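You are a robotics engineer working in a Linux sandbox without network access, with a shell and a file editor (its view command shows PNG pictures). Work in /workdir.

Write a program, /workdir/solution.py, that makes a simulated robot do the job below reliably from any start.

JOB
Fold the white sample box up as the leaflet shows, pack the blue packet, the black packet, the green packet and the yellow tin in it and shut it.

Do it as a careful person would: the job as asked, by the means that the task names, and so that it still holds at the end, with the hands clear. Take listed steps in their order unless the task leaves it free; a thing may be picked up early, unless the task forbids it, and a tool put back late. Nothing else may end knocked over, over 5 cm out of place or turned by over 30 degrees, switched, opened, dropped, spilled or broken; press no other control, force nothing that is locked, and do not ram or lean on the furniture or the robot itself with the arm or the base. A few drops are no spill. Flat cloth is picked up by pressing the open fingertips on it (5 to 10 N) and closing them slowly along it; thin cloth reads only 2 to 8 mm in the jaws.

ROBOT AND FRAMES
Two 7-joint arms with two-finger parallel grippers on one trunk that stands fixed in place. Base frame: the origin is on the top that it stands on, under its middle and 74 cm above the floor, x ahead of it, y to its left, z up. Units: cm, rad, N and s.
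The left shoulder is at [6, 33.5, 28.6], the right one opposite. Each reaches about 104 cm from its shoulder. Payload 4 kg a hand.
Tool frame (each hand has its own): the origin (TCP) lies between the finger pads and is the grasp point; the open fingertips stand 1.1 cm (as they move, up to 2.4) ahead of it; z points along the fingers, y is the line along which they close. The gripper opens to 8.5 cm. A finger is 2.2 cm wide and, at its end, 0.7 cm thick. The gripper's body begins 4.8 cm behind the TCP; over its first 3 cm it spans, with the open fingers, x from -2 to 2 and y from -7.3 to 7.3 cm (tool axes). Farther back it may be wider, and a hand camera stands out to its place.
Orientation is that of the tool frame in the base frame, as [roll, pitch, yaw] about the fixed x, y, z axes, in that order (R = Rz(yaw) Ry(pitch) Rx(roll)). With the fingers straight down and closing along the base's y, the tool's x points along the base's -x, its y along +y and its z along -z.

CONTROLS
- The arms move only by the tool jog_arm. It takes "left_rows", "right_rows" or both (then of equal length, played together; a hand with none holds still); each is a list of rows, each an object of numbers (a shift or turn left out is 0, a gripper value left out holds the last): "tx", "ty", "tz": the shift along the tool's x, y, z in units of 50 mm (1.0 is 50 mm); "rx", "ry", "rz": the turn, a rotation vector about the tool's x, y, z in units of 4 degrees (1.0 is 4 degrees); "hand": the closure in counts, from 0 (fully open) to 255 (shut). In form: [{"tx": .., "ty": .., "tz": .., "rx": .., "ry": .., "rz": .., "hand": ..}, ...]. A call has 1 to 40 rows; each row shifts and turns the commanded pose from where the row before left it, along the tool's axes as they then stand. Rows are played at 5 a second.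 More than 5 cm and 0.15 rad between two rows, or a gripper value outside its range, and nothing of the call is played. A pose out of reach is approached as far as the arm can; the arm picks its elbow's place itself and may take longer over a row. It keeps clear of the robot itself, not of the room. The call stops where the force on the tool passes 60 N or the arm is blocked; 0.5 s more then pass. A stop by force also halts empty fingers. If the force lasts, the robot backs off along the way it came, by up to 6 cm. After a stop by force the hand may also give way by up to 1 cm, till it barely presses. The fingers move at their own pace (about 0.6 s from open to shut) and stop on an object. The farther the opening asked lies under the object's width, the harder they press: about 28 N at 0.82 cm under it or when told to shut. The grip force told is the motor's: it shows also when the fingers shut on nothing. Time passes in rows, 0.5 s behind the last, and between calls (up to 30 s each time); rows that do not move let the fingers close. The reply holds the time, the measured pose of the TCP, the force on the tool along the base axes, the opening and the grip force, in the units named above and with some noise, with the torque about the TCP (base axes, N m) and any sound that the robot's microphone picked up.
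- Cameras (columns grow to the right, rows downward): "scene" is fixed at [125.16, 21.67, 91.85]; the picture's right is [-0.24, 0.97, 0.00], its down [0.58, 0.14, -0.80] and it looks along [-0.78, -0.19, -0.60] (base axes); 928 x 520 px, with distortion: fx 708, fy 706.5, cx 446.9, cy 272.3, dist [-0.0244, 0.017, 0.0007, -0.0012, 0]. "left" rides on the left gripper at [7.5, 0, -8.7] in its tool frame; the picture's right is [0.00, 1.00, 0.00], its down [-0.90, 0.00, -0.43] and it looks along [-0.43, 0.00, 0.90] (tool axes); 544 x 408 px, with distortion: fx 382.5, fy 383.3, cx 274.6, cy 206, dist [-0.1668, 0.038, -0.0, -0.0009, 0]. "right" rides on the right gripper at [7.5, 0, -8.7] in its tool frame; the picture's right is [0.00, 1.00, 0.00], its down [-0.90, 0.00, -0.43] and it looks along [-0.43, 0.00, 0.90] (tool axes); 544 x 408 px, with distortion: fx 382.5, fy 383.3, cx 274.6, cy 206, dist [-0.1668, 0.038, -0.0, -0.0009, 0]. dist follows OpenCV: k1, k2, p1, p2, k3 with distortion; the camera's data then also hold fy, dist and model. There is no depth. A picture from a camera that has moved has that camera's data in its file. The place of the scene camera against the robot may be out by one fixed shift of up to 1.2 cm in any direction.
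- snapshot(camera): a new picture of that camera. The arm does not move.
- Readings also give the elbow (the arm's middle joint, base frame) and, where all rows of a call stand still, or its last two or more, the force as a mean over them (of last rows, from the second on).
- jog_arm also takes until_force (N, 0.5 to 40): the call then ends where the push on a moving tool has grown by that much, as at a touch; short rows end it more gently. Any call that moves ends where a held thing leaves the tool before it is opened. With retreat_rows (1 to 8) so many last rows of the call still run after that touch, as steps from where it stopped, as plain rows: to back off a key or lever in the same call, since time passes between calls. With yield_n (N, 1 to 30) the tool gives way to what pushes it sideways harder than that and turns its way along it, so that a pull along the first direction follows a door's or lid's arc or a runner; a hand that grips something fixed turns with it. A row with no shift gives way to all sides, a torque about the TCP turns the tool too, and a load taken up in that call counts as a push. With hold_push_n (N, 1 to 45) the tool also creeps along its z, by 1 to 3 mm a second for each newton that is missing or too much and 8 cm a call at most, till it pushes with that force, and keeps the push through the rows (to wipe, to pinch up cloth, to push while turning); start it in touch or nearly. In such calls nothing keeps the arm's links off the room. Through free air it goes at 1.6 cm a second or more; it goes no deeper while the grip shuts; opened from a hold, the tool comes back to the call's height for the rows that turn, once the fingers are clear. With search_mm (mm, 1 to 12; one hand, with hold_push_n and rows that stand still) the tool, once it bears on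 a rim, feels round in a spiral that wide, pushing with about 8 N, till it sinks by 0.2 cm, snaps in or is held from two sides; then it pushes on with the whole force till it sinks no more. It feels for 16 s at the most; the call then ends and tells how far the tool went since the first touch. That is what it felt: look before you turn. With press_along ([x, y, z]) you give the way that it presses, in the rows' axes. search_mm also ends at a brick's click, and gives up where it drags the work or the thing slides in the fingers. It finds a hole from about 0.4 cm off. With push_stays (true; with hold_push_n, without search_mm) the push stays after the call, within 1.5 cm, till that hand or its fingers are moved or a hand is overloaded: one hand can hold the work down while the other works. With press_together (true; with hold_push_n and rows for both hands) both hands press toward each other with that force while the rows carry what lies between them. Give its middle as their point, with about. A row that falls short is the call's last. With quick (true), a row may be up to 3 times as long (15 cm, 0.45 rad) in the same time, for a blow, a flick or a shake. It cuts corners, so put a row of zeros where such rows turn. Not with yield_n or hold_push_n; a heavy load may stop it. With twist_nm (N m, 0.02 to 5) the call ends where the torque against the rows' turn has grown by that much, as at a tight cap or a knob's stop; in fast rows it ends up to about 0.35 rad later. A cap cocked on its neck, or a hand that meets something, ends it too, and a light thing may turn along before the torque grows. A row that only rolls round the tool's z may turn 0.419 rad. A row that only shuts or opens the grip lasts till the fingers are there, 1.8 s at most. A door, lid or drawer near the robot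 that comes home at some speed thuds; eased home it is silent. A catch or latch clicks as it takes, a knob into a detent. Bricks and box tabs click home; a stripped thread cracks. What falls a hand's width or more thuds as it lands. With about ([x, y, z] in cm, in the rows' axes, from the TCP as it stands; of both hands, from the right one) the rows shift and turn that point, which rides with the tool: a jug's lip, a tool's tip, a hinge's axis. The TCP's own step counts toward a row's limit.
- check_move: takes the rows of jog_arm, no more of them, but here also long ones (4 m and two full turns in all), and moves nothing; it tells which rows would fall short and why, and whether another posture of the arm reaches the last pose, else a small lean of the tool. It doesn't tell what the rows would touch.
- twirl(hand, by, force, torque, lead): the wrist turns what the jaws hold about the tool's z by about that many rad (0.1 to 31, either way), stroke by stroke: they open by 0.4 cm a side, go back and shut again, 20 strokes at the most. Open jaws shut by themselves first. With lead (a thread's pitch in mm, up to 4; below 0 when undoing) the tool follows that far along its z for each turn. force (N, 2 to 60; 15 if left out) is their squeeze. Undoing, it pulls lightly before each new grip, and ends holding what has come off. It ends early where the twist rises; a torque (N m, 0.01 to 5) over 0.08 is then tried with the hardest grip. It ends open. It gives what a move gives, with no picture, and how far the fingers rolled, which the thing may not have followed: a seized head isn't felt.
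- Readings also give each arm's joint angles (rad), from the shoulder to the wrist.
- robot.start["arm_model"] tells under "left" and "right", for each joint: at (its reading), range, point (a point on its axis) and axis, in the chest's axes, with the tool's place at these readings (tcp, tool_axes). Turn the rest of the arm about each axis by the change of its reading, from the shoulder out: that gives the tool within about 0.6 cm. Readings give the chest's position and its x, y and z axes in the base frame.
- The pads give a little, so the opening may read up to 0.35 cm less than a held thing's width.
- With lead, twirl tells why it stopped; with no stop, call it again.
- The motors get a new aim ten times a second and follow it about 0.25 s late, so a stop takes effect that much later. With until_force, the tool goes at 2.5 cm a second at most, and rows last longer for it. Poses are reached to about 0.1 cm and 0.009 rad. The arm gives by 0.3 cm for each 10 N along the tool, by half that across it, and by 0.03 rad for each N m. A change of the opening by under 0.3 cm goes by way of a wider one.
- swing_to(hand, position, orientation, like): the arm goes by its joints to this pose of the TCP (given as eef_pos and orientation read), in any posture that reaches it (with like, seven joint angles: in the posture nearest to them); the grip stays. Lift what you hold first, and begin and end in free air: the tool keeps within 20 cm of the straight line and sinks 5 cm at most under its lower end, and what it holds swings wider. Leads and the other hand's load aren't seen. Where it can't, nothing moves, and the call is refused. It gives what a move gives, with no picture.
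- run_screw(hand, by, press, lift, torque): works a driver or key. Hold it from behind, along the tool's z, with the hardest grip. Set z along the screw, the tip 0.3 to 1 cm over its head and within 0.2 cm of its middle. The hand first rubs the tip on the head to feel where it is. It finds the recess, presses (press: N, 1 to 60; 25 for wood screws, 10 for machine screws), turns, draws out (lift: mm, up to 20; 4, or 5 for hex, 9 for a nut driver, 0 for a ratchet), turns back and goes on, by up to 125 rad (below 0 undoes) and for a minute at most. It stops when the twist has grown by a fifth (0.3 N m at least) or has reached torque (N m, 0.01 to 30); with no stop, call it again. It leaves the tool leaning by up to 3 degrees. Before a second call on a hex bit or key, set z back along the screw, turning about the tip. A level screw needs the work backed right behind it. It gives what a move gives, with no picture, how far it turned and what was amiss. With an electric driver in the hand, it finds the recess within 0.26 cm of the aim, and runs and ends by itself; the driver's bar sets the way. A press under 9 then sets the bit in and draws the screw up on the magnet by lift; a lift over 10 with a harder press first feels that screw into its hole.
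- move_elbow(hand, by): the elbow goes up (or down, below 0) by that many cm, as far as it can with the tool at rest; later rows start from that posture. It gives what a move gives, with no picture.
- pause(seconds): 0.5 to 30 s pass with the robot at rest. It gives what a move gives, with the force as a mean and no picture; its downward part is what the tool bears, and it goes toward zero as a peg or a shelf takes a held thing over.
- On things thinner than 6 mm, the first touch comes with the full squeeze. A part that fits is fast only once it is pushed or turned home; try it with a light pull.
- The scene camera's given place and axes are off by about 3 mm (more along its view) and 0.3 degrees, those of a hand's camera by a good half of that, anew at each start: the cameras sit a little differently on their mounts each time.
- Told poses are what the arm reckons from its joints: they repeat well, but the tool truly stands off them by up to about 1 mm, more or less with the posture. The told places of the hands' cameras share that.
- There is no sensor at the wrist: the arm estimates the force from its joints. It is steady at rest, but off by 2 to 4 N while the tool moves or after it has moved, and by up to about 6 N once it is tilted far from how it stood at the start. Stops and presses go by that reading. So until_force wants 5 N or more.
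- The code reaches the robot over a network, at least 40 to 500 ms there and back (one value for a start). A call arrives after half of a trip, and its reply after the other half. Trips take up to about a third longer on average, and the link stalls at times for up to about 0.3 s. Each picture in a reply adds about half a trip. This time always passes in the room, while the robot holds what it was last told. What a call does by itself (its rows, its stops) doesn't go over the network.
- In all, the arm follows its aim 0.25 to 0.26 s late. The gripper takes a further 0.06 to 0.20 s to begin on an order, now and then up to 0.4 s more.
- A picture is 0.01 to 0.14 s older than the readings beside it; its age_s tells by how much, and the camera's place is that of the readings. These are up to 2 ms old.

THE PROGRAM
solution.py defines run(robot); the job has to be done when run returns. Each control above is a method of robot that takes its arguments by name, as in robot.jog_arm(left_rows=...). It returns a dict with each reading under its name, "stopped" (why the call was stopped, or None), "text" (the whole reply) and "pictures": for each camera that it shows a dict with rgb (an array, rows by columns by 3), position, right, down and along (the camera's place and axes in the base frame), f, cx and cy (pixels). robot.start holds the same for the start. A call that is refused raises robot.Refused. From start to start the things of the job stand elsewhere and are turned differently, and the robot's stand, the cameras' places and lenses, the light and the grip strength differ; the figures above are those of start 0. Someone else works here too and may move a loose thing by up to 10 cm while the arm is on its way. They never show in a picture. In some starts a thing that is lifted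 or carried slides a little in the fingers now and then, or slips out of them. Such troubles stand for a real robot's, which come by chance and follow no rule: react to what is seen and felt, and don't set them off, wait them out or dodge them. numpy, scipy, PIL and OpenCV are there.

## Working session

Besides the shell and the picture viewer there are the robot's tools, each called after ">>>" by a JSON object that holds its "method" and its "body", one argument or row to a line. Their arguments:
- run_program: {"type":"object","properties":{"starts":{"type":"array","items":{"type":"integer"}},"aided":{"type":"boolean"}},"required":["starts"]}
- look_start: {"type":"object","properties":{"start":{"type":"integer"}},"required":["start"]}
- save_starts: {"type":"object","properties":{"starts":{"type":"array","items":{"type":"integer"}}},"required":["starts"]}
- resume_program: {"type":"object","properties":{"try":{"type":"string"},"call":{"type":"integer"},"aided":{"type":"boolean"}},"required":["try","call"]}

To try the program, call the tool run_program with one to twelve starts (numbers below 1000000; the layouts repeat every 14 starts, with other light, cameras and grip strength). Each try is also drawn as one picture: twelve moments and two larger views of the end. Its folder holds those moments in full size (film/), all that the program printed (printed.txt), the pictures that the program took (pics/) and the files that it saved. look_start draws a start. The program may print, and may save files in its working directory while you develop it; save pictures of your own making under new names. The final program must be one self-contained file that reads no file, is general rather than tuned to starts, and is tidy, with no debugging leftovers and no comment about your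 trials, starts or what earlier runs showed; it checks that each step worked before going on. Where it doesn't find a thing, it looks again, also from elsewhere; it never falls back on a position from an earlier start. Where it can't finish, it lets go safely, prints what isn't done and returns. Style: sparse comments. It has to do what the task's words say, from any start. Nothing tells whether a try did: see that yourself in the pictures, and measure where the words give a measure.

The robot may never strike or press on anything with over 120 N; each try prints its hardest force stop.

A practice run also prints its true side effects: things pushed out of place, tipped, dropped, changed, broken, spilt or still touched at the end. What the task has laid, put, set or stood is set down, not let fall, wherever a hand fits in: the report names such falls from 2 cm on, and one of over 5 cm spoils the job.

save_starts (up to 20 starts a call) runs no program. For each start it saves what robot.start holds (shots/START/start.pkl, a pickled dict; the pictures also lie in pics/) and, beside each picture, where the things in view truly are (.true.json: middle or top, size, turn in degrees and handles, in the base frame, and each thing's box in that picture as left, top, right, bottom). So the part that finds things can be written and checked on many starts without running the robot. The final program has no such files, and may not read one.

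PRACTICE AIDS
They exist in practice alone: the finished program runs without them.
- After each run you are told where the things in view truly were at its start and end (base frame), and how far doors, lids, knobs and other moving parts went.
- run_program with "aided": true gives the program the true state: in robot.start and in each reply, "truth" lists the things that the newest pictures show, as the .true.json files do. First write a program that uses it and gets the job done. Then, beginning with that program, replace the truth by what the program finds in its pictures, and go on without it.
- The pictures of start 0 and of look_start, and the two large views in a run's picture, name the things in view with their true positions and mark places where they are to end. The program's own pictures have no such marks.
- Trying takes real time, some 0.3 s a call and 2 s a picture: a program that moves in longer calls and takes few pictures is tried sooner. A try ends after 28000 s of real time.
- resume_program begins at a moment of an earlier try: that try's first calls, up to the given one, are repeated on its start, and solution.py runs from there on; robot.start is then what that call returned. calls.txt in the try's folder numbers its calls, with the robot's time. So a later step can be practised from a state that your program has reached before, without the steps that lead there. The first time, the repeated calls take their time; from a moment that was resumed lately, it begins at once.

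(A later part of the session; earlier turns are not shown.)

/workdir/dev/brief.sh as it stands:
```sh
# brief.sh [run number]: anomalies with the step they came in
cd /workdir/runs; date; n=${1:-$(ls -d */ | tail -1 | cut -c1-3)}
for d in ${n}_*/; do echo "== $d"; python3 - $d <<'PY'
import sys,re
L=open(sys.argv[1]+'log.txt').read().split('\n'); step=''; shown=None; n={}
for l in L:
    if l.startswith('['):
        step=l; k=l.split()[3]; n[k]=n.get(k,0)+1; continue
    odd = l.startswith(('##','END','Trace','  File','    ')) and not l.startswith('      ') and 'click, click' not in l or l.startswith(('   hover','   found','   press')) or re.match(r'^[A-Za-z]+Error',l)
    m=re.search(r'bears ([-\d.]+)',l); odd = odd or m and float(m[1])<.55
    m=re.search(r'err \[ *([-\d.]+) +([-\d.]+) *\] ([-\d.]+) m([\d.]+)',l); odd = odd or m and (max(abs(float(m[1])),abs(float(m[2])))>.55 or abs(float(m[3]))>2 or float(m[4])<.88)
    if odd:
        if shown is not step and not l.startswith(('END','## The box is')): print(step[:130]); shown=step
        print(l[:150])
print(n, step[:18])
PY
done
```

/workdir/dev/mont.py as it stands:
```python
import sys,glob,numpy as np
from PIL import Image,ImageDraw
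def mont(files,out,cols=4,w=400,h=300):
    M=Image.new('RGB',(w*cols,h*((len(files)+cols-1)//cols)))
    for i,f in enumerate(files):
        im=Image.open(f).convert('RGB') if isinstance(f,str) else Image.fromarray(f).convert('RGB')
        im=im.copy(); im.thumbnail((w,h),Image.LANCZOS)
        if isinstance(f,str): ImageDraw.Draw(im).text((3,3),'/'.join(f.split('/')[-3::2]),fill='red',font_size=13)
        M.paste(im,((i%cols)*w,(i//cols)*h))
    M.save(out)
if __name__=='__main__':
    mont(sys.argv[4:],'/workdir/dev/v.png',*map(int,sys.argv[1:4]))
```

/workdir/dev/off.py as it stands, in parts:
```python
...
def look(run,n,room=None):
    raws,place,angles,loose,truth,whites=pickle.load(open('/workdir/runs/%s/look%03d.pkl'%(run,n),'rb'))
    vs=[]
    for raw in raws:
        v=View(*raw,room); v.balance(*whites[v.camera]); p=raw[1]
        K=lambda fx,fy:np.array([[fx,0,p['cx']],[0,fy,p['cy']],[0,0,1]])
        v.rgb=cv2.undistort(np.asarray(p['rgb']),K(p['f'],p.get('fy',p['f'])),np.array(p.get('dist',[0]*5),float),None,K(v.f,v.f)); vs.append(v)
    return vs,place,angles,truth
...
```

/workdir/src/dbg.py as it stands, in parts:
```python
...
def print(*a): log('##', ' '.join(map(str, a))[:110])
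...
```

```bash
cd /workdir; ls runs/079_start196/ runs/079_start196/film | head -120 | tr '\n' ' '; ls runs/079_start196/pics | tr '\n' ' '; cat dev/off.py; sh dev/brief.sh 079 | grep -v "^   found\|hover False\|FOLD lid" | awk '/== 079_start200/{p=1} p' | head -90
```

```text
runs/079_start196/: calls.txt film film.png log.txt look026.pkl look050.pkl look069.pkl look092.pkl look109.pkl look124.pkl look141.pkl look162.pkl look177.pkl look193.pkl look216.pkl look239.pkl look259.pkl look278.pkl look312.pkl look332.pkl look343.pkl look354.pkl look364.pkl look375.pkl look387.pkl look400.pkl look409.pkl look426.pkl look432.pkl look437.pkl look454.pkl look460.pkl look476.pkl look491.pkl look506.pkl look511.pkl look525.pkl look529.pkl look533.pkl look547.pkl look563.pkl look568.pkl look572.pkl look604.pkl look611.pkl look624.pkl look629.pkl look661.pkl look668.pkl look673.pkl look709.pkl look720.pkl look734.pkl look745.pkl look777.pkl look788.pkl look797.pkl look802.pkl look821.pkl look855.pkl look864.pkl look869.pkl look903.pkl pics printed.txt solution.py state028.pkl state050.pkl state059.pkl state069.pkl state092.pkl state109.pkl state124.pkl state141.pkl state152.pkl state162.pkl state177.pkl state193.pkl state216.pkl state239.pkl state259.pkl state278.pkl state312.pkl state332.pkl state343.pkl state364.pkl state375.pkl state387.pkl state400.pkl state409.pkl state432.pkl state437.pkl state460.pkl state476.pkl state491.pkl state506.pkl state511.pkl state525.pkl state529.pkl state533.pkl state547.pkl state563.pkl state568.pkl state572.pkl state611.pkl state624.pkl state629.pkl state668.pkl state673.pkl state720.pkl state734.pkl state745.pkl state788.pkl state797.pkl state802.pkl state821.pkl state864.pkl state869.pkl survey.pkl 000_left.json 000_left.png 000_right.json 000_right.png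 000_scene.json 000_scene.png 003_left.json 003_left.png 004_right.json 004_right.png 006_left.json 006_left.png 007_right.json 007_right.png 008_scene.json 008_scene.png 011_left.json 011_left.png 012_right.json 012_right.png 014_left.json 014_left.png 015_right.json 015_right.png 018_left.json 018_left.png 019_right.json 019_right.png 020_scene.json 020_scene.png 022_left.json 022_left.png 023_right.json 023_right.png 027_left.json 027_left.png 031_left.json 031_left.png 034_left.json 034_left.png 041_left.json 041_left.png 064_left.json 064_left.png 067_right.json 067_right.png 079_left.json 079_left.png 087_left.json 087_left.png 091_right.json 091_right.png 114_left.json 114_left.png 118_right.json 118_right.png 133_left.json 133_left.png 135_left.json 135_left.png 149_left.json 149_left.png 152_left.json 152_left.png 168_left.json 168_left.png 172_right.json 172_right.png 184_left.json 184_left.png 191_left.json 191_left.png 194_right.json 194_right.png 208_left.json 208_left.png 210_left.json 210_left.png 225_left.json 225_left.png 228_left.json 228_left.png 248_left.json 248_left.png 250_right.json 250_right.png 252_left.json 252_left.png 275_right.json 275_right.png 278_right.json 278_right.png 296_right.json 296_right.png 298_left.json 298_left.png 316_left.json 316_left.png 321_left.json 321_left.png 350_left.json 350_left.png 352_right.json 352_right.png 355_right.json 355_right.png 364_left.json 364_left.png 368_left.json 368_left.png 370_left.json 370_left.png 372_right.json 372_right.png 375_right.json 375_right.png 384_right.json 384_right.png 386_right.json 386_right.png 395_left.json 395_left.png 400_left.json 400_left.png 402_left.json 402_left.png 404_left.json 404_left.png 406_right.json 406_right.png 408_right.json 408_right.png 417_right.json 417_right.png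 419_right.json 419_right.png 430_right.json 430_right.png 433_right.json 433_right.png 443_right.json 443_right.png 445_left.json 445_left.png 453_left.json 453_left.png 456_right.json 456_right.png 470_right.json 470_right.png 474_right.json 474_right.png 477_right.json 477_right.png 480_right.json 480_right.png 482_left.json 482_left.png 485_right.json 485_right.png 499_right.json 499_right.png 504_right.json 504_right.png 506_right.json 506_right.png 510_right.json 510_right.png 520_right.json 520_right.png 522_right.json 522_right.png 525_right.json 525_right.png 536_right.json 536_right.png 538_right.json 538_right.png 541_right.json 541_right.png 551_right.json 551_right.png 553_right.json 553_right.png 556_right.json 556_right.png 558_left.json 558_left.png 560_right.json 560_right.png 571_right.json 571_right.png 573_right.json 573_right.png 575_right.json 575_right.png 577_left.json 577_left.png 579_right.json 579_right.png 581_left.json 581_left.png 583_right.json 583_right.png 593_right.json 593_right.png 595_right.json 595_right.png 600_right.json 600_right.png 610_left.json 610_left.png 612_right.json 612_right.png 615_right.json 615_right.png 617_left.json 617_left.png 619_right.json 619_right.png 621_left.json 621_left.png 623_right.json 623_right.png 652_right.json 652_right.png 654_left.json 654_left.png 660_right.json 660_right.png 662_right.json 662_right.png 665_left.json 665_left.png 673_right.json 673_right.png 675_left.json 675_left.png 678_right.json 678_right.png 680_left.json 680_left.png 682_right.json 682_right.png 711_right.json 711_right.png 713_left.json 713_left.png 718_right.json 718_right.png 720_right.json 720_right.png 724_right.json 724_right.png 726_left.json 726_left.png 728_right.json 728_right.png 754_right.json 754_right.png 756_left.json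 756_left.png 761_left.json 761_left.png 763_left.json 763_left.png 768_right.json 768_right.png 770_right.json 770_right.png 772_left.json 772_left.png 774_left.json 774_left.png 777_left.json 777_left.png 784_left.json 784_left.png 786_right.json 786_right.png 789_left.json 789_left.png 794_right.json 794_right.png 796_right.json 796_right.png 798_left.json 798_left.png 800_left.json 800_left.png 804_right.json 804_right.png 831_right.json 831_right.png 833_left.json 833_left.png 838_left.json 838_left.png 840_left.json 840_left.png 842_left.json 842_left.png 844_left.json 844_left.png 846_left.json 846_left.png 853_left.json 853_left.png 857_right.json 857_right.png 859_right.json 859_right.png 861_right.json 861_right.png 874_left.json 874_left.png 878_left.json 878_left.png 882_right.json 882_right.png 909_left.json 909_left.png 911_right.json 911_right.png 913_left.json 913_left.png 918_left.json 918_left.png 922_left.json 922_left.png 925_right.json 925_right.png 927_left.json 927_left.png 929_right.json 929_right.png 956_right.json 956_right.png 958_left.json 958_left.png 960_left.json 960_left.png 962_left.json 962_left.png for f in 'a_base b_rig c_model d_vision e_steps f_plan'.split(): exec(open(f'/workdir/src/{f}.py').read())
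import pickle,time,sys
from mont import mont
np.set_printoptions(precision=2,suppress=True,linewidth=170)
def load(l):
    d,place,found=pickle.load(open(f'/workdir/dev/rooms/room{l}.pkl','rb')); room=Room.__new__(Room); room.__dict__.update(d); return room,place,found
def draw(room,boxes=(),things={},label='',k=4,dots=()):
    H=(room.solid*(room.LEVELS+2)).max(-1)
    im=np.where(room.top[...,None],[200,170,140],[60,120,40]).astype(np.uint8)
    im[H>0]=cv2.applyColorMap((H*8).astype(np.uint8),cv2.COLORMAP_JET)[...,::-1][H>0]; im[from_columns(GROUND)<0]=0
    im=cv2.resize(im,None,fx=k,fy=k,interpolation=0)
    px=lambda p:np.round((p[...,:2]-GRID_ORIGIN+.5)[...,::-1]*k).astype(np.int32)
    for n,p in things.items(): cv2.fillConvexPoly(im,cv2.convexHull(px(solid(n,p))),{'bl':(0,0,0) if 'ack ' in n else (0,0,255),'gr':(0,200,0),'ye':(255,255,0)}[n[:2]])
    cols=[(255,255,255),(255,0,255),(255,0,0),(0,255,255),(255,128,0),(0,0,128),(128,0,0),(0,80,0)]
    for i,(place,ang) in enumerate(boxes):
        for mid,_ in panels(ang).values(): cv2.polylines(im,[px(to_base(place,mid))],True,cols[i%8],1)
    for d in dots: cv2.circle(im,tuple(int(c) for c in px(np.array(d))),3,(255,0,0),-1)
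    im=np.ascontiguousarray(im[::-1,::-1][20*k:,20*k:-20*k]); cv2.putText(im,str(label),(5,25),0,.9,(255,255,0),2); return im
def state(run,n):
    d=pickle.load(open('/workdir/runs/%s/state%03d.pkl'%(run,n),'rb')); room=Room.__new__(Room); room.__dict__.update(d['room']); d['room']=room; return d
def look(run,n,room=None):
    raws,place,angles,loose,truth,whites=pickle.load(open('/workdir/runs/%s/look%03d.pkl'%(run,n),'rb'))
    vs=[]
    for raw in raws:
        v=View(*raw,room); v.balance(*whites[v.camera]); p=raw[1]
        K=lambda fx,fy:np.array([[fx,0,p['cx']],[0,fy,p['cy']],[0,0,1]])
        v.rgb=cv2.undistort(np.asarray(p['rgb']),K(p['f'],p.get('fy',p['f'])),np.array(p.get('dist',[0]*5),float),None,K(v.f,v.f)); vs.append(v)
    return vs,place,angles,truth
def wire(v,place,angles,im=None,col=(255,0,0)):
    im=v.rgb.copy() if im is None else im
    for mid,_ in panels(angles).values(): cv2.polylines(im,[np.round(v.project(to_base(place,mid))).astype(np.int32)],True,col,1)
    return im
def show(ims,name='v.png'):
    h=max(i.shape[0] for i in ims); cv2.imwrite('/workdir/dev/'+name,np.hstack([np.pad(i,((0,h-i.shape[0]),(0,0),(0,0))) for i in ims])[...,::-1])
import json
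def picview(run,name,whites,room=None,gap=OPEN):
    p=json.load(open('/workdir/runs/%s/pics/%s.json'%(run,name))); p['rgb']=cv2.imread('/workdir/runs/%s/pics/%s.png'%(run,name))[...,::-1].copy(); h=name.split('_')[1]
    r,dn,al=(np.array(p[k]) for k in('right','down','along')); x=-.903*dn-.43*al; z=-.43*dn+.903*al; R=np.stack([x,r,z],1); t=np.array(p['position'])-R@(7.5,0,-8.7)
    v=View(h,p,{h:balls(h,t,R,gap)[0]},room); v.balance(*whites[h]); K=lambda fx,fy:np.array([[fx,0,p['cx']],[0,fy,p['cy']],[0,0,1]])
    v.rgb=cv2.undistort(p['rgb'],K(p['f'],p['fy']),np.array(p['dist'],float),None,K(v.f,v.f)); return v
== 079_start200/
[41 112s 169r] FOLD s+ left 0 21
   look at [ 21.8 -32.   44. ] err [-0.1 -0.3] 0.0 m0.86 n1 s+=86 | rbe=-12 rfe=-12 rs=85
[251 774s 852r] FOLD front right 1 2
     >> 265 jog_arm stopped in row 7 (left hand): the force on the tool passed its limit at 60 N (the readings are from after the stop)
## Setback: the right hand stopped: stopped in row 7 (left hand): the force on the tool passed its limit at 60 N 
[279 861s 952r] FOLD front right 1 2
[326 1001s 1102r] SLIDE right [-9.  0.  5.] 0.0 to [ 45.3 -22.8 126. ] 4
[337 1032s 1127r] PARK black packet right db0.0 [ 37. -51. 138.] -> [ 32. -62.   0.] err [ 0.45 -0.1 ]
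## Setback: the black packet is not between the fingers
[363 1098s 1176r] PARK yellow tin right db0.5 [ 26. -57.  30.] -> [ 12. -12.  30.] err [-0.1  0. ]
     >> 371 jog_arm stopped in row 15 (right hand): the force on the tool changed by as much as was asked
[475 1436s 1418r] FOLD back right 0 0
   look at [  20.4  -20.9 -113.6] err [ 0.01 -0.56] 0.4 m0.98 n1 back=18 | bw=23 fw=89 iw=89 llwng=96 lf=57 rlwng=95 wt=89
## The box is folded, packed and shut.
END 1563r bw=90 fw=89 iw=93 lbe=90 lfe=90 llwng=96 ls=89 l=91 lf=90 rbe=90 rfe=90 rlwng=95 rs=89 wt=86
{'survey': 1, 'SLIDE': 11, 'FOLD': 14, 'PARK': 5, 'PACK': 4} [501 1519s 1482r] 
== 079_start201/
[73 177s 238r] PARK green packet right db0.0 [ 39. -39. 127.] -> [ 42. -50.   0.] err [-0.1  0.1]
     >> 80 jog_arm stopped in row 15 (right hand): the force on the tool changed by as much as was asked
[268 754s 878r] PARK yellow tin right db0.5 [ 34. -58.   0.] -> [ 28. -54.   0.] err [-0.1  0.2]
## Setback: the arms stopped on their way: stopped in row 7 (right hand): the held thing left the tool; the comma
[352 1030s 1137r] FOLD inner left 0 0
   settle 0.00 bears 0.48
[540 1556s 1544r] PACK green packet left db0.0 [ 12.  -2. 330.] -> [ 29. -21. 347.] err [-0.2  0. ]
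     >> 549 jog_arm stopped in row 15 (left hand): the force on the tool changed by as much as was asked
     >> 611 jog_arm stopped in row 6 (left hand): the force on the tool changed by as much as was asked
## Setback: the left hand stopped: stopped in row 6 (left hand): the force on the tool changed by as much as was 
## Setback: the box does not look as it should
   look at [  24.3  -34.3 -177.8] err [0.   2.71] -0.8 m0.81 n4 lid=49 | bw=47 fw=90 iw=102 llwng=93 l=37 lf=72 rlwng=94 wt=77
[638 1870s 1834r] SLIDE right [-9.  0.  5.] 0.0 to [  30.3  -30.3 -137.8] 5
   look at [  24.3  -35.8 -176.8] err [0.07 4.14] 0.2 m0.83 n3 | 
[648 1921s 1867r] SLIDE right [-9.  0.  5.] 0.0 to [  30.3  -27.8 -136.8] 5
   look at [  33.4  -31.4 -136.7] err [0.21 8.89] 0.3 m0.79 n3 | 
   look at [  28.3  -25.1 -141.7] err [-0.36  0.27] -4.7 m0.88 n2 lid=18 | bw=31 fw=90 iw=102 llwng=90 l=44 lf=72 rlwng=94 wt=77
## Setback: the fold stands at only 18 degrees
## The box is folded, packed and shut.
END 2046r bw=88 fw=90 iw=104 lbe=90 lfe=90 llwng=90 ls=89 l=93 lf=87 rbe=90 rfe=90 rlwng=94 rs=90 wt=75
{'survey': 1, 'PARK': 14, 'SLIDE': 15, 'FOLD': 17, 'PACK': 4} [707 2080s 1966r] 
== 079_start206/
[309 848s 994r] DRAG black packet right db1.0 [ 4. 11. 74.] -> [12. 17. 74.]
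## The box is folded, packed and shut.
END 1241r bw=90 fw=90 iw=102 lbe=90 lfe=90 llwng=94 ls=89 l=90 lf=90 rbe=90 rfe=90 rlwng=94 rs=89 wt=77
{'survey': 1, 'SLIDE': 5, 'PARK': 2, 'FOLD': 13, 'PACK': 4, 'DRAG': 1} [385 1056s 1160r] 
== 079_start208/
[29 80s 138r] PARK green packet left db0.0 [ 27.   7. 291.] -> [46. -2.  0.] err [-0.  0.]
     >> 37 jog_arm stopped in row 14 (left hand): the force on the tool changed by as much as was asked
[245 750s 858r] FOLD e++ right 0 0
   press left F [-2.  3. 34.] miss [-0.19  0.07 -0.15]
[383 1142s 1239r] PACK blue packet right db1.0 [-4. 12. 30.] -> [ 15. -10. 376.] err [-0.1  0. ]
     >> 392 jog_arm stopped in row 14 (right hand): the force on the tool changed by as much as was asked
## The box is folded, packed and shut.
END 1474r bw=90 fw=90 iw=100 lbe=90 lfe=90 llwng=94 ls=89 l=91 lf=89 rbe=90 rfe=90 rlwng=95 rs=89 wt=79
{'survey': 1, 'PARK': 9, 'SLIDE': 6, 'FOLD': 14, 'PACK': 4} [459 1362s 1398r] 
== 079_start210/
[122 396s 543r] FOLD e++ left 0 0
## The box is folded, packed and shut.
END 1483r bw=90 fw=90 iw=100 lbe=90 lfe=90 llwng=97 ls=89 l=90 lf=90 rbe=90 rfe=90 rlwng=95 rs=89 wt=80
{'survey': 1, 'PARK': 3, 'SLIDE': 4, 'FOLD': 15, 'PACK': 4} [386 1167s 1396r] 
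== 079_start214/

[31 82s 140r] SLIDE left [0. 3. 3.] 0.0 to [ 23.4 -30.5  43.3] 2
[157 480s 578r] PARK black packet right db0.5 [ 37. -51. 316.] -> [ 12. -10.  30.] err [ 0.3  -0.05]
     >> 164 jog_arm stopped in row 15 (right hand): the force on the tool changed by as much as was asked
## The box is folded, packed and shut.
END 1501r bw=90 fw=90 iw=95 lbe=90 lfe=90 llwng=95 ls=89 l=90 lf=90 rbe=90 rfe=90 rlwng=95 rs=89 wt=84
{'survey': 1, 'SLIDE': 8, 'FOLD': 13, 'PARK': 3, 'PACK': 4} [431 1334s 1415r] 
```

```bash
cd /workdir/dev; cat > t47.py <<'E'
exec(open('off.py').read())
ims=[]
for n in (354,375,400,409,426,432):
    vs,place,angles,truth=look('079_start196',n)
    v=vs[0]; ims.append(cv2.putText(v.rgb.copy(),str(n),(5,20),0,.7,(255,0,0),2))
    print(n,{k:(np.round(t['centre'],1).tolist(),t.get('yaw')) for k,t in truth.items() if 'packet' in k or 'tin' in k}, {k:t['now'] for k,t in truth.items() if 'now' in t})
cv2.imwrite('v.png',np.vstack([np.hstack(ims[:3]),np.hstack(ims[3:])])[...,::-1])
E
python3 t47.py
```

```text
354 {'blue packet': ([42.6, 5.6, 1.3], 37.0), 'black packet': ([32.3, 4.5, 1.2], -130.0), 'green packet': ([18.5, 21.9, 1.0], 0.0), 'yellow tin': ([30.3, 25.9, 0.9], -91.0)} {'inner wall': 97.9, 'wall top': 81.2, 'left front ear': 89.6, 'front wall': 89.5, 'left side': 88.8, 'right front ear': 89.6, 'left back ear': 84.4, 'right side': 89.2, 'back wall': 0.0, 'right back ear': 65.3, 'lid': 0.0, 'right lid wing': 95.1, 'left lid wing': 95.8, 'lid flap': 62.7}
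375 {'blue packet': ([42.6, 5.6, 1.3], 37.0), 'black packet': ([35.3, 7.8, 1.2], -144.0), 'green packet': ([18.5, 21.9, 1.0], 0.0), 'yellow tin': ([30.3, 25.9, 0.9], -91.0)} {'inner wall': 97.9, 'wall top': 81.2, 'left front ear': 89.6, 'front wall': 89.5, 'left side': 88.8, 'right front ear': 89.6, 'left back ear': 84.4, 'right side': 89.2, 'back wall': 0.0, 'right back ear': 70.5, 'lid': -0.0, 'right lid wing': 95.1, 'left lid wing': 95.8, 'lid flap': 62.7}
400 {'blue packet': ([42.7, 5.2, 1.3], 41.0), 'black packet': ([35.3, 7.8, 1.2], -144.0), 'green packet': ([37.6, 2.4, 1.3], 127.0), 'yellow tin': ([41.2, 10.3, 1.2], -143.0)} {'inner wall': 97.9, 'wall top': 81.2, 'left front ear': 89.6, 'front wall': 89.5, 'left side': 88.8, 'right front ear': 89.6, 'left back ear': 84.4, 'right side': 89.2, 'back wall': 0.0, 'right back ear': 70.5, 'lid': -0.0, 'right lid wing': 95.0, 'left lid wing': 95.8, 'lid flap': 62.7}
409 {'blue packet': ([48.9, 8.0, 1.3], 80.0), 'black packet': ([41.7, 5.3, 1.2], -104.0), 'green packet': ([46.8, 2.5, 1.3], 166.0), 'yellow tin': ([44.7, 10.9, 1.2], -104.0)} {'inner wall': 98.0, 'wall top': 81.1, 'left front ear': 89.6, 'front wall': 89.5, 'left side': 88.6, 'right front ear': 89.6, 'left back ear': 84.3, 'right side': 89.2, 'back wall': -0.0, 'right back ear': 70.7, 'lid': -0.0, 'right lid wing': 95.0, 'left lid wing': 95.8, 'lid flap': 62.7}
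426 {'blue packet': ([48.9, 8.0, 1.3], 80.0), 'black packet': ([41.5, 5.3, 1.2], -105.0), 'green packet': ([46.7, 2.4, 1.3], 165.0), 'yellow tin': ([44.6, 10.9, 1.2], -104.0)} {'inner wall': 98.0, 'wall top': 77.0, 'left front ear': 89.9, 'front wall': 89.5, 'left side': 88.9, 'right front ear': 89.6, 'left back ear': 84.3, 'right side': 88.8, 'back wall': -0.0, 'right back ear': 72.8, 'lid': 27.5, 'right lid wing': 95.0, 'left lid wing': 95.8, 'lid flap': 52.6}
432 {'blue packet': ([48.9, 8.0, 1.3], 80.0), 'black packet': ([41.5, 5.3, 1.2], -105.0), 'green packet': ([46.7, 2.4, 1.3], 165.0), 'yellow tin': ([44.6, 10.9, 1.2], -104.0)} {'inner wall': 98.0, 'wall top': 77.0, 'left front ear': 89.9, 'front wall': 89.5, 'left side': 88.9, 'right front ear': 89.6, 'left back ear': 84.3, 'right side': 88.8, 'back wall': -0.0, 'right back ear': 72.8, 'lid': 27.5, 'right lid wing': 95.0, 'left lid wing': 95.8, 'lid flap': 52.6}
```

View /workdir/dev/v.png

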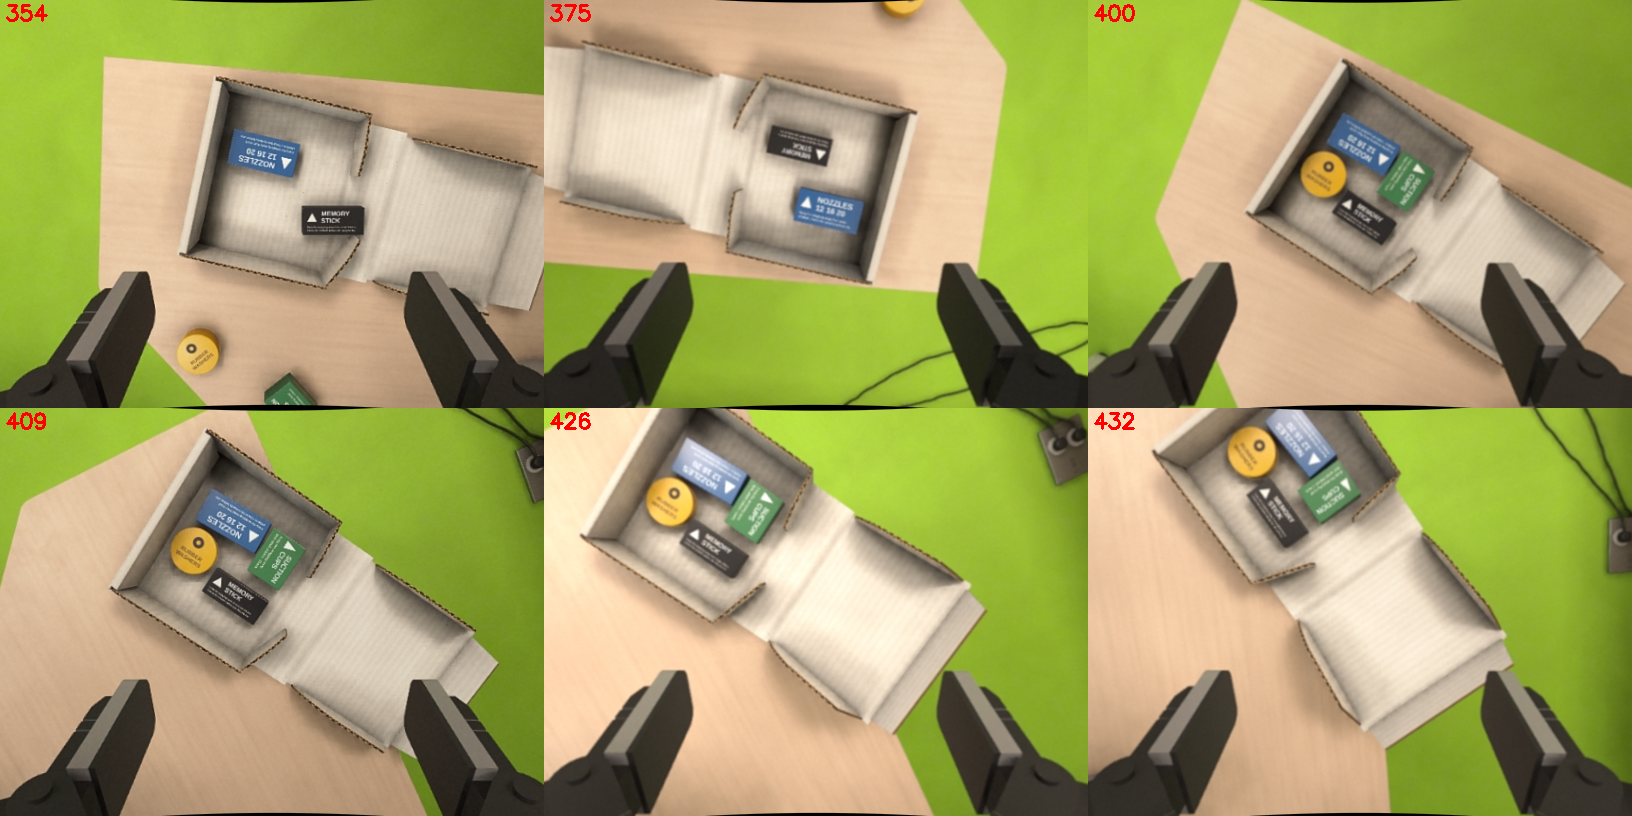

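```bash
cd /workdir; cat src/c_model.py src/d_vision.py
```

```text
# ---------------------------------------------------------------- the box and the things

# The box's frame: origin in the middle of its floor, x across, -y to the front wall, +y to the lid.
CARD = .3
SIGNS = (-1, 1)


def strip(y0, y1, half):
    return [(-half, y0), (half, y0), (half, y1), (-half, y1)]


def mirrored(outline, sx, sy=1):
    return [(sx * x, sy * y) for x, y in outline]


# name: parent, direction away from the hinge, the hinge's distance along it, outline on the flat blank
PANELS = {
    'floor': (None, Y, 0, strip(-7.66, 7.66, 8.65)),
    'front': ('floor', -Y, 7.66, strip(-7.66, -12.78, 8.79)),
    'top': ('front', -Y, 12.78, strip(-12.78, -13.43, 8.4)),
    'inner': ('top', -Y, 13.43, strip(-13.43, -18.45, 8.15)),
    'back': ('floor', Y, 7.66, strip(7.66, 12.77, 8.7)),
    'lid': ('back', Y, 12.77, strip(12.77, 27.04, 8.19)),
    'flap': ('lid', Y, 27.04, [(-7.7, 27.04), (7.7, 27.04), (6.5, 31.25), (-6.5, 31.25)]),
    **{('side', s): ('floor', s * X, 8.65, mirrored([(8.65, -7.35), (13.74, -7.35), (13.74, 7.35), (8.65, 7.35)], s))
       for s in SIGNS},
    **{('ear', s, t): (('side', s), t * Y, 7.33,
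                       mirrored([(8.95, 7.33), (13.55, 7.33), (13.55, 11.3), (12.55, 13.26), (8.95, 13.26)], s, t))
       for s in SIGNS for t in SIGNS},
    **{('wing', s): ('lid', s * X, 8.19, mirrored([(8.19, 13.4), (9.2, 13.6), (10.4, 14.8), (11.5, 16.3), (12.4, 18),
                                                    (12.4, 24.6), (8.19, 26.3)], s)) for s in SIGNS},
}
# name: length, width, height
THINGS = {'blue packet': (7, 3.6, 1.9), 'black packet': (6.6, 3, 1.7), 'green packet': (5.2, 4, 1.9),
          'yellow tin': (4.8, 4.8, 1.8)}
TIPPED = ' on its side'
SIZES = {**THINGS, **{name + TIPPED: (a, c, b) for name, (a, b, c) in THINGS.items() if 'packet' in name}}
SLOTS = {'blue packet': (-3.2, -2.1), 'black packet': (3.4, 3.45), 'green packet': (3.1, -3), 'yellow tin': (-2.5, 4.35)}


def panels(angles):
    """Each panel's mid-plane outline and inner normal in the box's frame."""
    frames, out = {None: (np.eye(3), np.zeros(3))}, {}
    for name, (parent, away, distance, outline) in PANELS.items():
        R, t = frames[parent]
        hinge, Q = away * distance + CARD / 2 * Z, spin(np.cross(away, Z), np.radians(angles.get(name, 0)))
        R, t = frames[name] = R @ Q, t + R @ (hinge - Q @ hinge)
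        out[name] = np.c_[outline, np.full(len(outline), CARD / 2)] @ R.T + t, R[:, 2]
    return out


def edge_points(outline, spacing):
    return np.concatenate([np.linspace(a, b, int(norm(b - a) / spacing) + 1, endpoint=False)
                           for a, b in zip(outline, np.roll(outline, -1, 0))])


def box_points(angles, spacing=2.5):
    """Points on the edges of all panels and within the large ones."""
    shape = panels(angles)
    outlines = [mid for mid, _ in shape.values()]
    outlines += [(shape[k][0] + shape[k][0].mean(0)) / 2 for k in ('floor', 'lid')]
    points = np.concatenate([edge_points(outline, spacing) for outline in outlines])
    return points[np.unique(np.round(points / spacing * 2), axis=0, return_index=True)[1]]


def box_middle(angles):
    return np.mean([mid.mean(0) for mid, _ in panels(angles).values()], 0) * [1, 1, 0] + 2 * Y


def from_thing(name, place, points):
    """Distance across the table from a thing's outline."""
    p, half = abs(to_local(place, points)[..., :2]), np.array(SIZES[name][:2]) / 2
    if 'tin' in name:
        return norm(p) - half[0]
    return norm(np.maximum(p - half, 0)) + np.minimum((p - half).max(-1), 0)


def footprint(name):
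    a, b = np.array(SIZES[name][:2]) / 2
    if 'tin' in name:
        return np.array([a * polar(t) for t in range(0, 360, 20)])
    return np.array([(-a, -b), (a, -b), (a, b), (-a, b)])


def base_outline(name):
    return edge_points(footprint(name), 1) @ np.eye(2, 3)


def solid(name, place):
    outline = footprint(name)
    return to_base(place, np.concatenate([np.c_[outline, np.full(len(outline), z)] for z in (0, SIZES[name][2])]))


# ---------------------------------------------------------------- seeing

GRID_ORIGIN, GRID_SHAPE = np.array([-30., -90.]), (130, 180)
WOOD = np.array([.11, -.11])  # log(red/green), log(blue/green) of light wood against white
GROUND = np.dstack([*(np.indices(GRID_SHAPE) + GRID_ORIGIN[:, None, None]), np.zeros(GRID_SHAPE)])


def ramp(value, start, end):
    return np.clip((value - start) / (end - start), 0, 1)


def fill(mask, outline, label=1):
    cv2.fillConvexPoly(mask, np.round(np.clip(outline, -2e4, 2e4) * 16).astype(np.int32), label, cv2.LINE_8, 4)


def grow(mask, by):
    return cv2.distanceTransform((mask == 0).astype(np.uint8), cv2.DIST_L2, 5) <= by


def on_grid(outlines):
    mask = np.zeros(GRID_SHAPE, np.uint8)
    for outline in outlines:
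        fill(mask, cv2.convexHull((outline[:, :2] - GRID_ORIGIN)[:, ::-1].astype(np.float32))[:, 0])
    return mask > 0


def from_grid(grid, points):
    return ndimage.map_coordinates(grid, np.moveaxis(points[..., :2] - GRID_ORIGIN, -1, 0), order=1, mode='nearest')


class View:
    """An undistorted picture with the robot masked out and its colours measured against white."""

    def __init__(self, camera, picture, bodies, room=None):
        self.camera, self.eye = camera, np.array(picture['position'], float)
        self.axes = np.array([picture[k] for k in ('right', 'down', 'along')], float)
        rgb = cv2.GaussianBlur(np.asarray(picture['rgb'], np.float32), (0, 0), .8)
        self.shape = rgb.shape[:2]
        self.centre, self.f = np.array([picture['cx'], picture['cy']]), picture['f'] * .94
        lens = [np.array([[fx, 0, self.centre[0]], [0, fy, self.centre[1]], [0, 0, 1]])
                for fx, fy in ((picture['f'], picture.get('fy', picture['f'])), (self.f, self.f))]
        rgb = cv2.undistort(rgb, lens[0], np.array(picture.get('dist', [0] * 5), float), None, lens[1])
        self.bright, self.glaring, self.burnt = rgb.max(-1), np.median(rgb, -1) > 232, rgb > 250
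        self.chroma = np.float16(np.log((rgb[..., ::2] + 6) / (rgb[..., 1:2] + 6)))
        dip = cv2.morphologyEx(self.bright, cv2.MORPH_BLACKHAT, np.ones((9, 9), np.uint8))
        self.valid = ndimage.binary_erosion(self.bright > 0, iterations=2) & ~self.robot_mask(bodies)
        self.open = self.valid & ~room.hides(self) if room else self.valid
        self.lines = np.float16(cv2.GaussianBlur(dip / (dip + self.bright + 20) * self.open, (0, 0), 1))

    def robot_mask(self, bodies):
        mask = np.zeros(self.shape, np.uint8)
        for hand, centres in bodies.items():
            count = 6 if hand == self.camera else len(RADII)
            for centre, radius in zip(centres[:count], RADII):
                depth = (centre - self.eye) @ self.axes[2]
                if depth > radius + 1:
                    cv2.circle(mask, tuple(int(c) for c in self.project(centre)),
                               int(self.f * (radius + (.35 if hand == self.camera else 1.5)) / depth), 1, -1)
        return mask > 0

    def against(self, white):
        """Colours less white. Burnt-out pixels are taken for card or wood, by their other channels or their neighbours."""
        relative, burnt = self.chroma - np.float32(white), self.burnt.sum(-1)
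        relative = np.where(self.burnt[..., ::2], np.maximum(relative, np.minimum(-relative[..., ::-1], .15)), relative)
        relative -= self.burnt[..., 1:2] * np.clip(relative.mean(-1, keepdims=True), 0, .1)
        pale = norm(relative) < .25
        doubtful, known = (burnt == 2) & pale, (burnt < 2) & self.glaring & pale
        if doubtful.any() and known.any():
            smooth = cv2.blur(relative * known[..., None], (9, 9)) / (cv2.blur(known * 1., (9, 9))[..., None] + 1e-6)
            nearest = ndimage.distance_transform_edt(~known, return_distances=False, return_indices=True)
            relative[doubtful] = smooth[tuple(nearest[:, doubtful])]
        return relative * (burnt < 3)[..., None]

    def balance(self, white, level):
        """warm is 0 on card and 1 on the table top; tint is the colour across that direction."""
        self.level = level = float(level)
        relative = self.against(white) / (WOOD @ WOOD)
        self.warm, self.tint = np.float32(relative @ WOOD), np.float32(relative @ [-WOOD[1], WOOD[0]])
        lit, self.tone = ramp(self.bright / level, .2, .35), np.log(self.bright / level + .12)
        off_white = np.hypot(np.maximum(self.warm, -.5 * self.warm), .7 * self.tint)
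        self.card = (1 - 2 * ramp(off_white, .3, .7)) * lit * self.open
        self.shaded_card = np.maximum(self.card, -.25 * ramp(self.bright / level, .6, .8) * (self.card < 0))
        woody = (self.warm > .66) & (self.warm < 2.2) & (abs(self.tint) < .6) & (lit > .5) & self.valid
        count, labels = cv2.connectedComponents(cv2.morphologyEx(np.uint8(woody), cv2.MORPH_OPEN, np.ones((4, 4))))
        self.table = (np.bincount(labels.ravel(), self.warm.ravel() - .77, count) > 0)[labels] & (labels > 0)

    def project(self, points):
        d = (points - self.eye) @ self.axes.T
        return self.centre + self.f * d[..., :2] / np.maximum(d[..., 2:], .5)

    def sample(self, image, points):
        uv = self.project(points).astype(np.float32)
        return cv2.remap(np.asarray(image, np.float32), uv[..., 0], uv[..., 1], cv2.INTER_LINEAR)

    def box_mask(self, place, shape):
        """1 on the box, 2 on outer faces that stand up: the table's light tints those."""
        mask, eye = np.zeros(self.shape, np.uint8), to_local(place, self.eye)
        faces = [(mid, normal, np.sign((eye - mid[0]) @ normal)) for mid, normal in shape.values()]
        for label in (1, 2):
            for mid, normal, side in faces:
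                if label == 1 + (side < 0 and normal[2] > -.5):
                    fill(mask, self.project(to_base(place, mid + normal * CARD / 2 * side)), label)
        return mask

    def thing_mask(self, name, place):
        mask = np.zeros(self.shape, np.uint8)
        fill(mask, cv2.convexHull(self.project(solid(name, place)).astype(np.float32))[:, 0])
        return mask

    def contrast(self, name, place):
        """How much of the outline of a packet's top shows as an edge, 0 to 1."""
        half, u = np.array(SIZES[name][:2]) / 2, np.linspace(-.85, .85, 9)
        rims = [np.array([(*corner, SIZES[name][2]) for s in SIGNS for t in u for corner in ((s * a, t * b), (t * a, s * b))])
                for a, b in (half - .2, half + .2)]
        inside, outside = self.sample(self.tone, to_base(place, rims))
        return ramp(abs(outside - inside), .03, .25).mean()

    def colour(self, name):
        """How well each pixel has the colour of a thing, 0 to 1."""
        warm, tint = self.warm, self.tint
        if 'blue' in name:
            likeness = ramp(-warm, .6, 1.3) * ramp(warm / np.minimum(tint, -.01), .9, 1.5)
        elif 'green' in name:
            likeness = ramp(-tint, .6, 1.2) * ramp(-warm / np.maximum(-tint, .01), -.35, -.15) * ramp(warm - tint, 0, .3)
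        elif 'yellow' in name:
            likeness = ramp(warm, 1.7, 2.3) * ramp(tint / np.maximum(warm, .01), -1.15, -.9) * ramp(-tint, .3, .6)
        else:
            sharp = abs(cv2.Laplacian(cv2.GaussianBlur(self.tone, (0, 0), 1), cv2.CV_32F)) > .05  # shadows are soft
            dark = ramp(self.bright / self.level, .62, .42) * ramp(np.hypot(warm, tint), .9, .6) * self.valid
            return dark * (.3 + .7 * grow(sharp, .7 * self.f / self.eye[2]))
        return likeness * ramp(self.bright / self.level, .12, .22) * self.valid


def guess_white(views):
    """A camera's white and its brightness, from the pair of colours that white things and wood make."""
    usable = [v.valid & (v.bright > 90) & (v.bright < 250) for v in views]
    chroma = np.concatenate([v.chroma[mask][::5] for v, mask in zip(views, usable)], dtype=float)
    bright = np.concatenate([v.bright[mask][::5] for v, mask in zip(views, usable)])
    counts = ndimage.gaussian_filter(np.histogram2d(*chroma.T, 80, [(-.4, .4)] * 2, weights=bright ** 3)[0], 1.5)
    wood = np.roll(counts, np.round(-100 * WOOD).astype(int), (0, 1))
    white = np.array(np.unravel_index((np.sqrt(counts) * wood).argmax(), counts.shape)) / 100 - .395
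    return white, np.percentile(bright[norm(chroma - white) < .06], 80)


def climb(score, start, steps, rounds):
    """Pattern search with halving steps."""
    at, steps = np.array(start, float), np.array(steps, float)
    best = score(at)
    for _ in range(rounds):
        for _ in range(8):
            before = best
            for move in np.r_[np.diag(steps), -np.diag(steps)]:
                value = score(at + move) if move.any() else best
                if value > best:
                    at, best = at + move, value
            if best == before:
                break
        steps /= 2
    return at, best


def overlap(image, mask):
    return cv2.mean(image, mask)[0] * cv2.countNonZero(mask)


def search(evidence, outlines, yaws, rim):
    """Per grid cell, the best match of a shape against its rim, and the yaw of that match."""
    half = int(max(norm(o[:, :2]).max() for o in outlines) + rim) + 2
    scores = []
    for yaw in yaws:
        mask = np.zeros((8 * half + 4, 8 * half + 4), np.uint8)
        for outline in outlines:
            fill(mask, to_base((half + .375, half + .375, yaw), outline)[:, 1::-1] * 4)
        ring = grow(mask > 0, 4 * rim) & (mask == 0)
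        kernel = cv2.resize((mask / mask.sum() - ring / ring.sum()), (2 * half + 1,) * 2, interpolation=cv2.INTER_AREA)
        scores.append(cv2.filter2D(evidence.astype(float), -1, 16 * kernel, borderType=cv2.BORDER_CONSTANT))
    return np.max(scores, 0), np.array(yaws)[np.argmax(scores, 0)]


def peaks(scores, yaws, count, spacing):
    scores = scores.copy()
    for _ in range(count):
        cell = np.unravel_index(scores.argmax(), GRID_SHAPE)
        yield np.r_[GROUND[cell][:2], yaws[cell]]
        scores[norm(GROUND - GROUND[cell]) < spacing] = -9


def mosaic(views, image, height):
    seen = sum(v.sample(v.valid, GROUND + height * Z) for v in views)
    return sum(v.sample(image(v), GROUND + height * Z) for v in views) / (seen + .3)


def weight(view, place):
    """Makes pixel counts comparable between views; the hands' cameras are the better calibrated."""
    return (norm(view.eye - place * [1, 1, 0]) / view.f) ** 2 * (.15 if view.camera == 'scene' else 1)


def fit_box(views, place, angles, loose=(), step=1.):
    """Fits the box's silhouette and cut edges: its place, the angles of the hinges named in loose, and a score."""
    weights = [weight(v, place) for v in views]
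    angles, expected, middle = dict(angles), angles, box_middle(angles)

    def covered(at, shape):
        masks = [v.box_mask(at, shape) for v in views]
        return sum(w * (overlap(v.card, mask & 1) + overlap(v.shaded_card, mask & 2))
                   for v, w, mask in zip(views, weights, masks))

    def slide(at, first, rounds):
        shape = panels(angles)

        def placed(move):
            yaw = at[2] + move[2]
            return np.r_[(to_base(at, middle + [*move[:2], 0]) - to_base((0, 0, yaw), middle))[:2], yaw]
        return placed(climb(lambda move: covered(placed(move), shape), (0, 0, 0), first * np.array([1, 1, 3]), rounds)[0])

    def rate(name, angle):
        shape = panels({**angles, name: angle})
        edge = edge_points(shape[name][0], .25)
        edge = to_base(place, edge[edge[:, 2] > max(edge[:, 2].max() - 1.2, 1.5)])
        lines = sum(v.sample(v.lines, edge[None]).sum() for v in views if v.camera != 'scene' and len(edge))
        return covered(place, shape) + .5 * lines - .01 * abs(angle - expected.get(name, 0))

    for _ in range(4):
        place, before = slide(place, step, int(np.log2(step / .05)) + 1), dict(angles)
        for name in loose:
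            coarse = max(range(0, 106, 3), key=lambda a: rate(name, a))
            angles[name] = max(range(coarse - 2, coarse + 3), key=lambda a: rate(name, a))
        if all(abs(angles[name] - before.get(name, 0)) < 6 for name in loose):
            break
    place = slide(place, .2, 3) if loose else place
    return place, angles, covered(place, panels(angles))


def box_match(views, place, angles):
    """Share of the outline that the pictures confirm, and the area of card that they show."""
    shape, good, total, area = panels(angles), 0, 1e-6, 0
    for v in views:
        labels, w = v.box_mask(place, shape), weight(v, place)
        mask, px = labels > 0, v.f / norm(v.eye - place * [1, 1, 0])
        inside, outside = grow(~mask, 1.5 * px) & ~grow(~mask, .3 * px), grow(mask, 1.5 * px) & ~grow(mask, .3 * px)
        votes = np.r_[v.card[inside & (labels == 1)], -v.card[outside]]
        good, total, area = good + w * votes[votes > 0].sum(), total + w * abs(votes).sum(), area + w * (v.card[mask] > 0).sum()
    return good / total, area


def find_box(views, angles, where=True, yaws=range(0, 360, 5)):
    outlines = [mid for mid, _ in panels(angles).values()]
    scores, yaws = search(mosaic(views, lambda v: v.card, CARD), outlines, yaws, 3)
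    fits = [fit_box(views, place, angles)[0] for place in peaks(np.where(where, scores, -9), yaws, 3, 5)]
    return max(fits, key=lambda place: box_match(views, place, angles)[0])


def displaced(a, b):
    return max(norm(a[:2] - b[:2]), abs(wrap(a[2] - b[2])) / 5)


def in_view(views, name, place):
    return [v for v in views if v.sample(v.valid, solid(name, place)[None]).mean() > .85]


def thing_evidence(view, name, box):
    """Positive on the thing's colour and on glare, negative on table, box and other colours."""
    colour = view.colour(name)
    grey = ramp(np.hypot(np.maximum(view.warm, -.5 * view.warm), view.tint), .6, .35) * view.valid
    glare = grey * ~grow(view.box_mask(box[0], panels(box[1])) > 0, 2)
    plain = view.valid * ramp(view.bright / view.level, .12, .25)
    return np.float32(np.maximum(colour, .4 * glare) - plain * (1 - np.maximum(colour, glare))), np.float16(colour)


def fit_thing(views, name, place, box, step=.8, turns=(0, 45, 90, 135)):
    """Returns the fitted place and how well shape and colour agree, 0 to 1."""
    place = np.array(place, float)
    views = in_view(views, name, place)
    if not views:
        return place, 0
    maps = [thing_evidence(v, name, box) for v in views]
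    weights = [weight(v, place) for v in views]

    def score(at):
        return sum(w * overlap(image, v.thing_mask(name, at)) + (12 * v.contrast(name, at) if 'black' in name else 0)
                   for v, (image, _), w in zip(views, maps, weights))
    turns, scale = ((0,), np.array([1, 1, 0])) if 'tin' in name else (turns, np.array([1, 1, 15]))
    place = max((climb(score, place + [0, 0, t], step * scale, 2) for t in turns), key=lambda fit: fit[1])[0]
    place = climb(score, place, .2 * scale, 3)[0]
    marks = []
    for v, (image, colour) in zip(views, maps):
        mask, px = v.thing_mask(name, place) > 0, v.f / norm(v.eye - place * [1, 1, 0])
        ring = grow(mask, 1.2 * px) & ~grow(mask, .4 * px)
        inside, around = (cv2.mean(np.dstack([image > 0, image > .2, np.float32(colour)]), m.astype(np.uint8)) for m in (mask, ring))
        marks.append((inside[0] - around[1], inside[2]))
    shape, colour = np.average(marks, 0, weights)
    return place, shape * ramp(colour, 0, .25)


def find_thing(views, name, box, where):
    """The best match for a thing among the grid cells in where."""
    def image(v):
        evidence, colour = thing_evidence(v, name, box)
        return np.maximum(evidence, 0) * .5 + colour
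    scores, yaws = search(mosaic(views, image, 1.2), [solid(name, np.zeros(3))[:len(footprint(name))]],
                          range(0, 180, 30), 2)
    remote = norm(GROUND[..., :2] - box[0][:2]) / 400
    fits = [fit_thing(views, name, place, box) for place in peaks(scores - remote - 9 * ~where, yaws, 4, 5)]
    fits = [(place, quality * (from_grid(grow(where, 1) * 1., place[None])[0] > .5)) for place, quality in fits]
    return max(fits, key=lambda fit: fit[1] - norm(fit[0][:2] - box[0][:2]) / 300)


class Room:
    """What stands around the work. Space is free where a camera saw table or floor through it."""
    LEVELS = np.arange(0, 29, 2.)

    def __init__(self, views, blank, things):
        shape = panels({})
        loose = on_grid([solid(*thing) for thing in things.items()])
        cleared = grow(on_grid([to_base(blank, mid) for mid, _ in shape.values()]), 1.5) | grow(loose, 2.5)
        vivid = np.concatenate([np.arctan2(v.tint, v.warm)[v.valid & (np.hypot(v.warm, v.tint) > 2.5)] for v in views])
        hue = np.median(vivid)
        floors = [v.valid & (np.hypot(v.warm, v.tint) > 2) & (abs(np.arctan2(v.tint, v.warm) - hue) < .25) for v in views]
        bare = []
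        for v, floor in zip(views, floors):
            card = v.box_mask(blank, shape) > 0
            rim = grow(card, 9) & ~grow(card, 4) & v.valid
            if ((v.warm < .5) & ~floor & rim).sum() > .06 * rim.sum():
                card[:] = False
            seen = v.table | floor | card & (v.card > 0)
            bare.append(ndimage.binary_erosion(ndimage.binary_closing(seen, iterations=3), iterations=2))
        columns = from_columns(GROUND) < 1.5
        table = sum(v.sample(v.table, GROUND) > .5 for v in views)
        floor = sum(v.sample(floor, GROUND) > .5 for v, floor in zip(views, floors))
        wood = ndimage.binary_opening((table > 2 * floor) & ~cleared, iterations=2)
        labels = ndimage.label(ndimage.binary_closing(wood | cleared, iterations=2) & (wood | (floor == 0)))[0]
        top = wood & (labels == np.bincount(labels[cleared & (labels > 0)]).argmax())
        self.top = ndimage.binary_fill_holes(on_grid([GROUND[top | loose]]) & (floor <= table))
        self.inland = ndimage.distance_transform_edt(self.top) - ndimage.distance_transform_edt(~self.top)
        layers = []
        for z in self.LEVELS:
            hidden = sum(v.sample(image, GROUND + z * Z) > .5 for v, image in zip(views, bare)) == 0
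            if z == 0:
                hidden = ndimage.binary_opening(hidden & ~cleared & ~columns & (self.inland > -3), np.ones((2, 2)))
            else:
                hidden &= grow(layers[-1], 1.5) & ~columns & ~(cleared & (z < 9))
            layers.append(hidden)
        close = [(v.sample(v.valid, GROUND + .8 * Z) > .5, v.sample(image, GROUND + .8 * Z) > .5)
                 for v, image in zip(views, bare) if v.camera != 'scene']
        looks, misses = np.sum(close, 0)
        small = (looks > 4) & (misses == 0) & ~grow(layers[0], 2.5) & ~cleared & ~columns & (self.inland > 0)
        self.solid = np.dstack(layers) | grow(small, 1)[..., None] & (self.LEVELS < 3)
        self.roomy = (ndimage.uniform_filter(layers[0] * 1., 13) < .45) & (self.inland > -1) & ~columns
        self.distance = ndimage.distance_transform_edt(~self.solid, sampling=(1, 1, 2))

    def free(self, points):
        """Distance to the nearest fixed thing other than the table top and the robot."""
        index = np.concatenate([points[..., :2] - GRID_ORIGIN, points[..., 2:] / 2], -1)
        distance = ndimage.map_coordinates(self.distance, np.moveaxis(index, -1, 0), order=1, mode='nearest')
        return np.hypot(distance, np.maximum(points[..., 2] - self.LEVELS[-1], 0))

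    def clearance(self, centres):
        own = (from_columns(centres, BERTH) - RADII)[..., :-1]
        return np.minimum.reduce([(self.free(centres) - RADII).min(-1), own.min(-1), apart(centres, centres, HAND, UPPER_ARM)])

    def hides(self, view):
        """Pixels that show a fixed thing or the robot's stand."""
        v, u = np.mgrid[3.5:view.shape[0]:8, 3.5:view.shape[1]:8]
        rays = np.dstack([(u - view.centre[0]) / view.f, (v - view.centre[1]) / view.f, 1 + 0 * u]) @ view.axes
        heights = np.arange(.5, min(view.eye[2], 60), 1.5)[:, None, None, None]
        points = view.eye + rays * (heights - view.eye[2]) / np.minimum(rays[..., 2:], -.05)
        hit = (np.minimum(self.free(points), from_columns(points)) < .8).any(0)
        return cv2.resize(hit.astype(np.uint8), view.shape[::-1], interpolation=cv2.INTER_NEAREST) > 0
```

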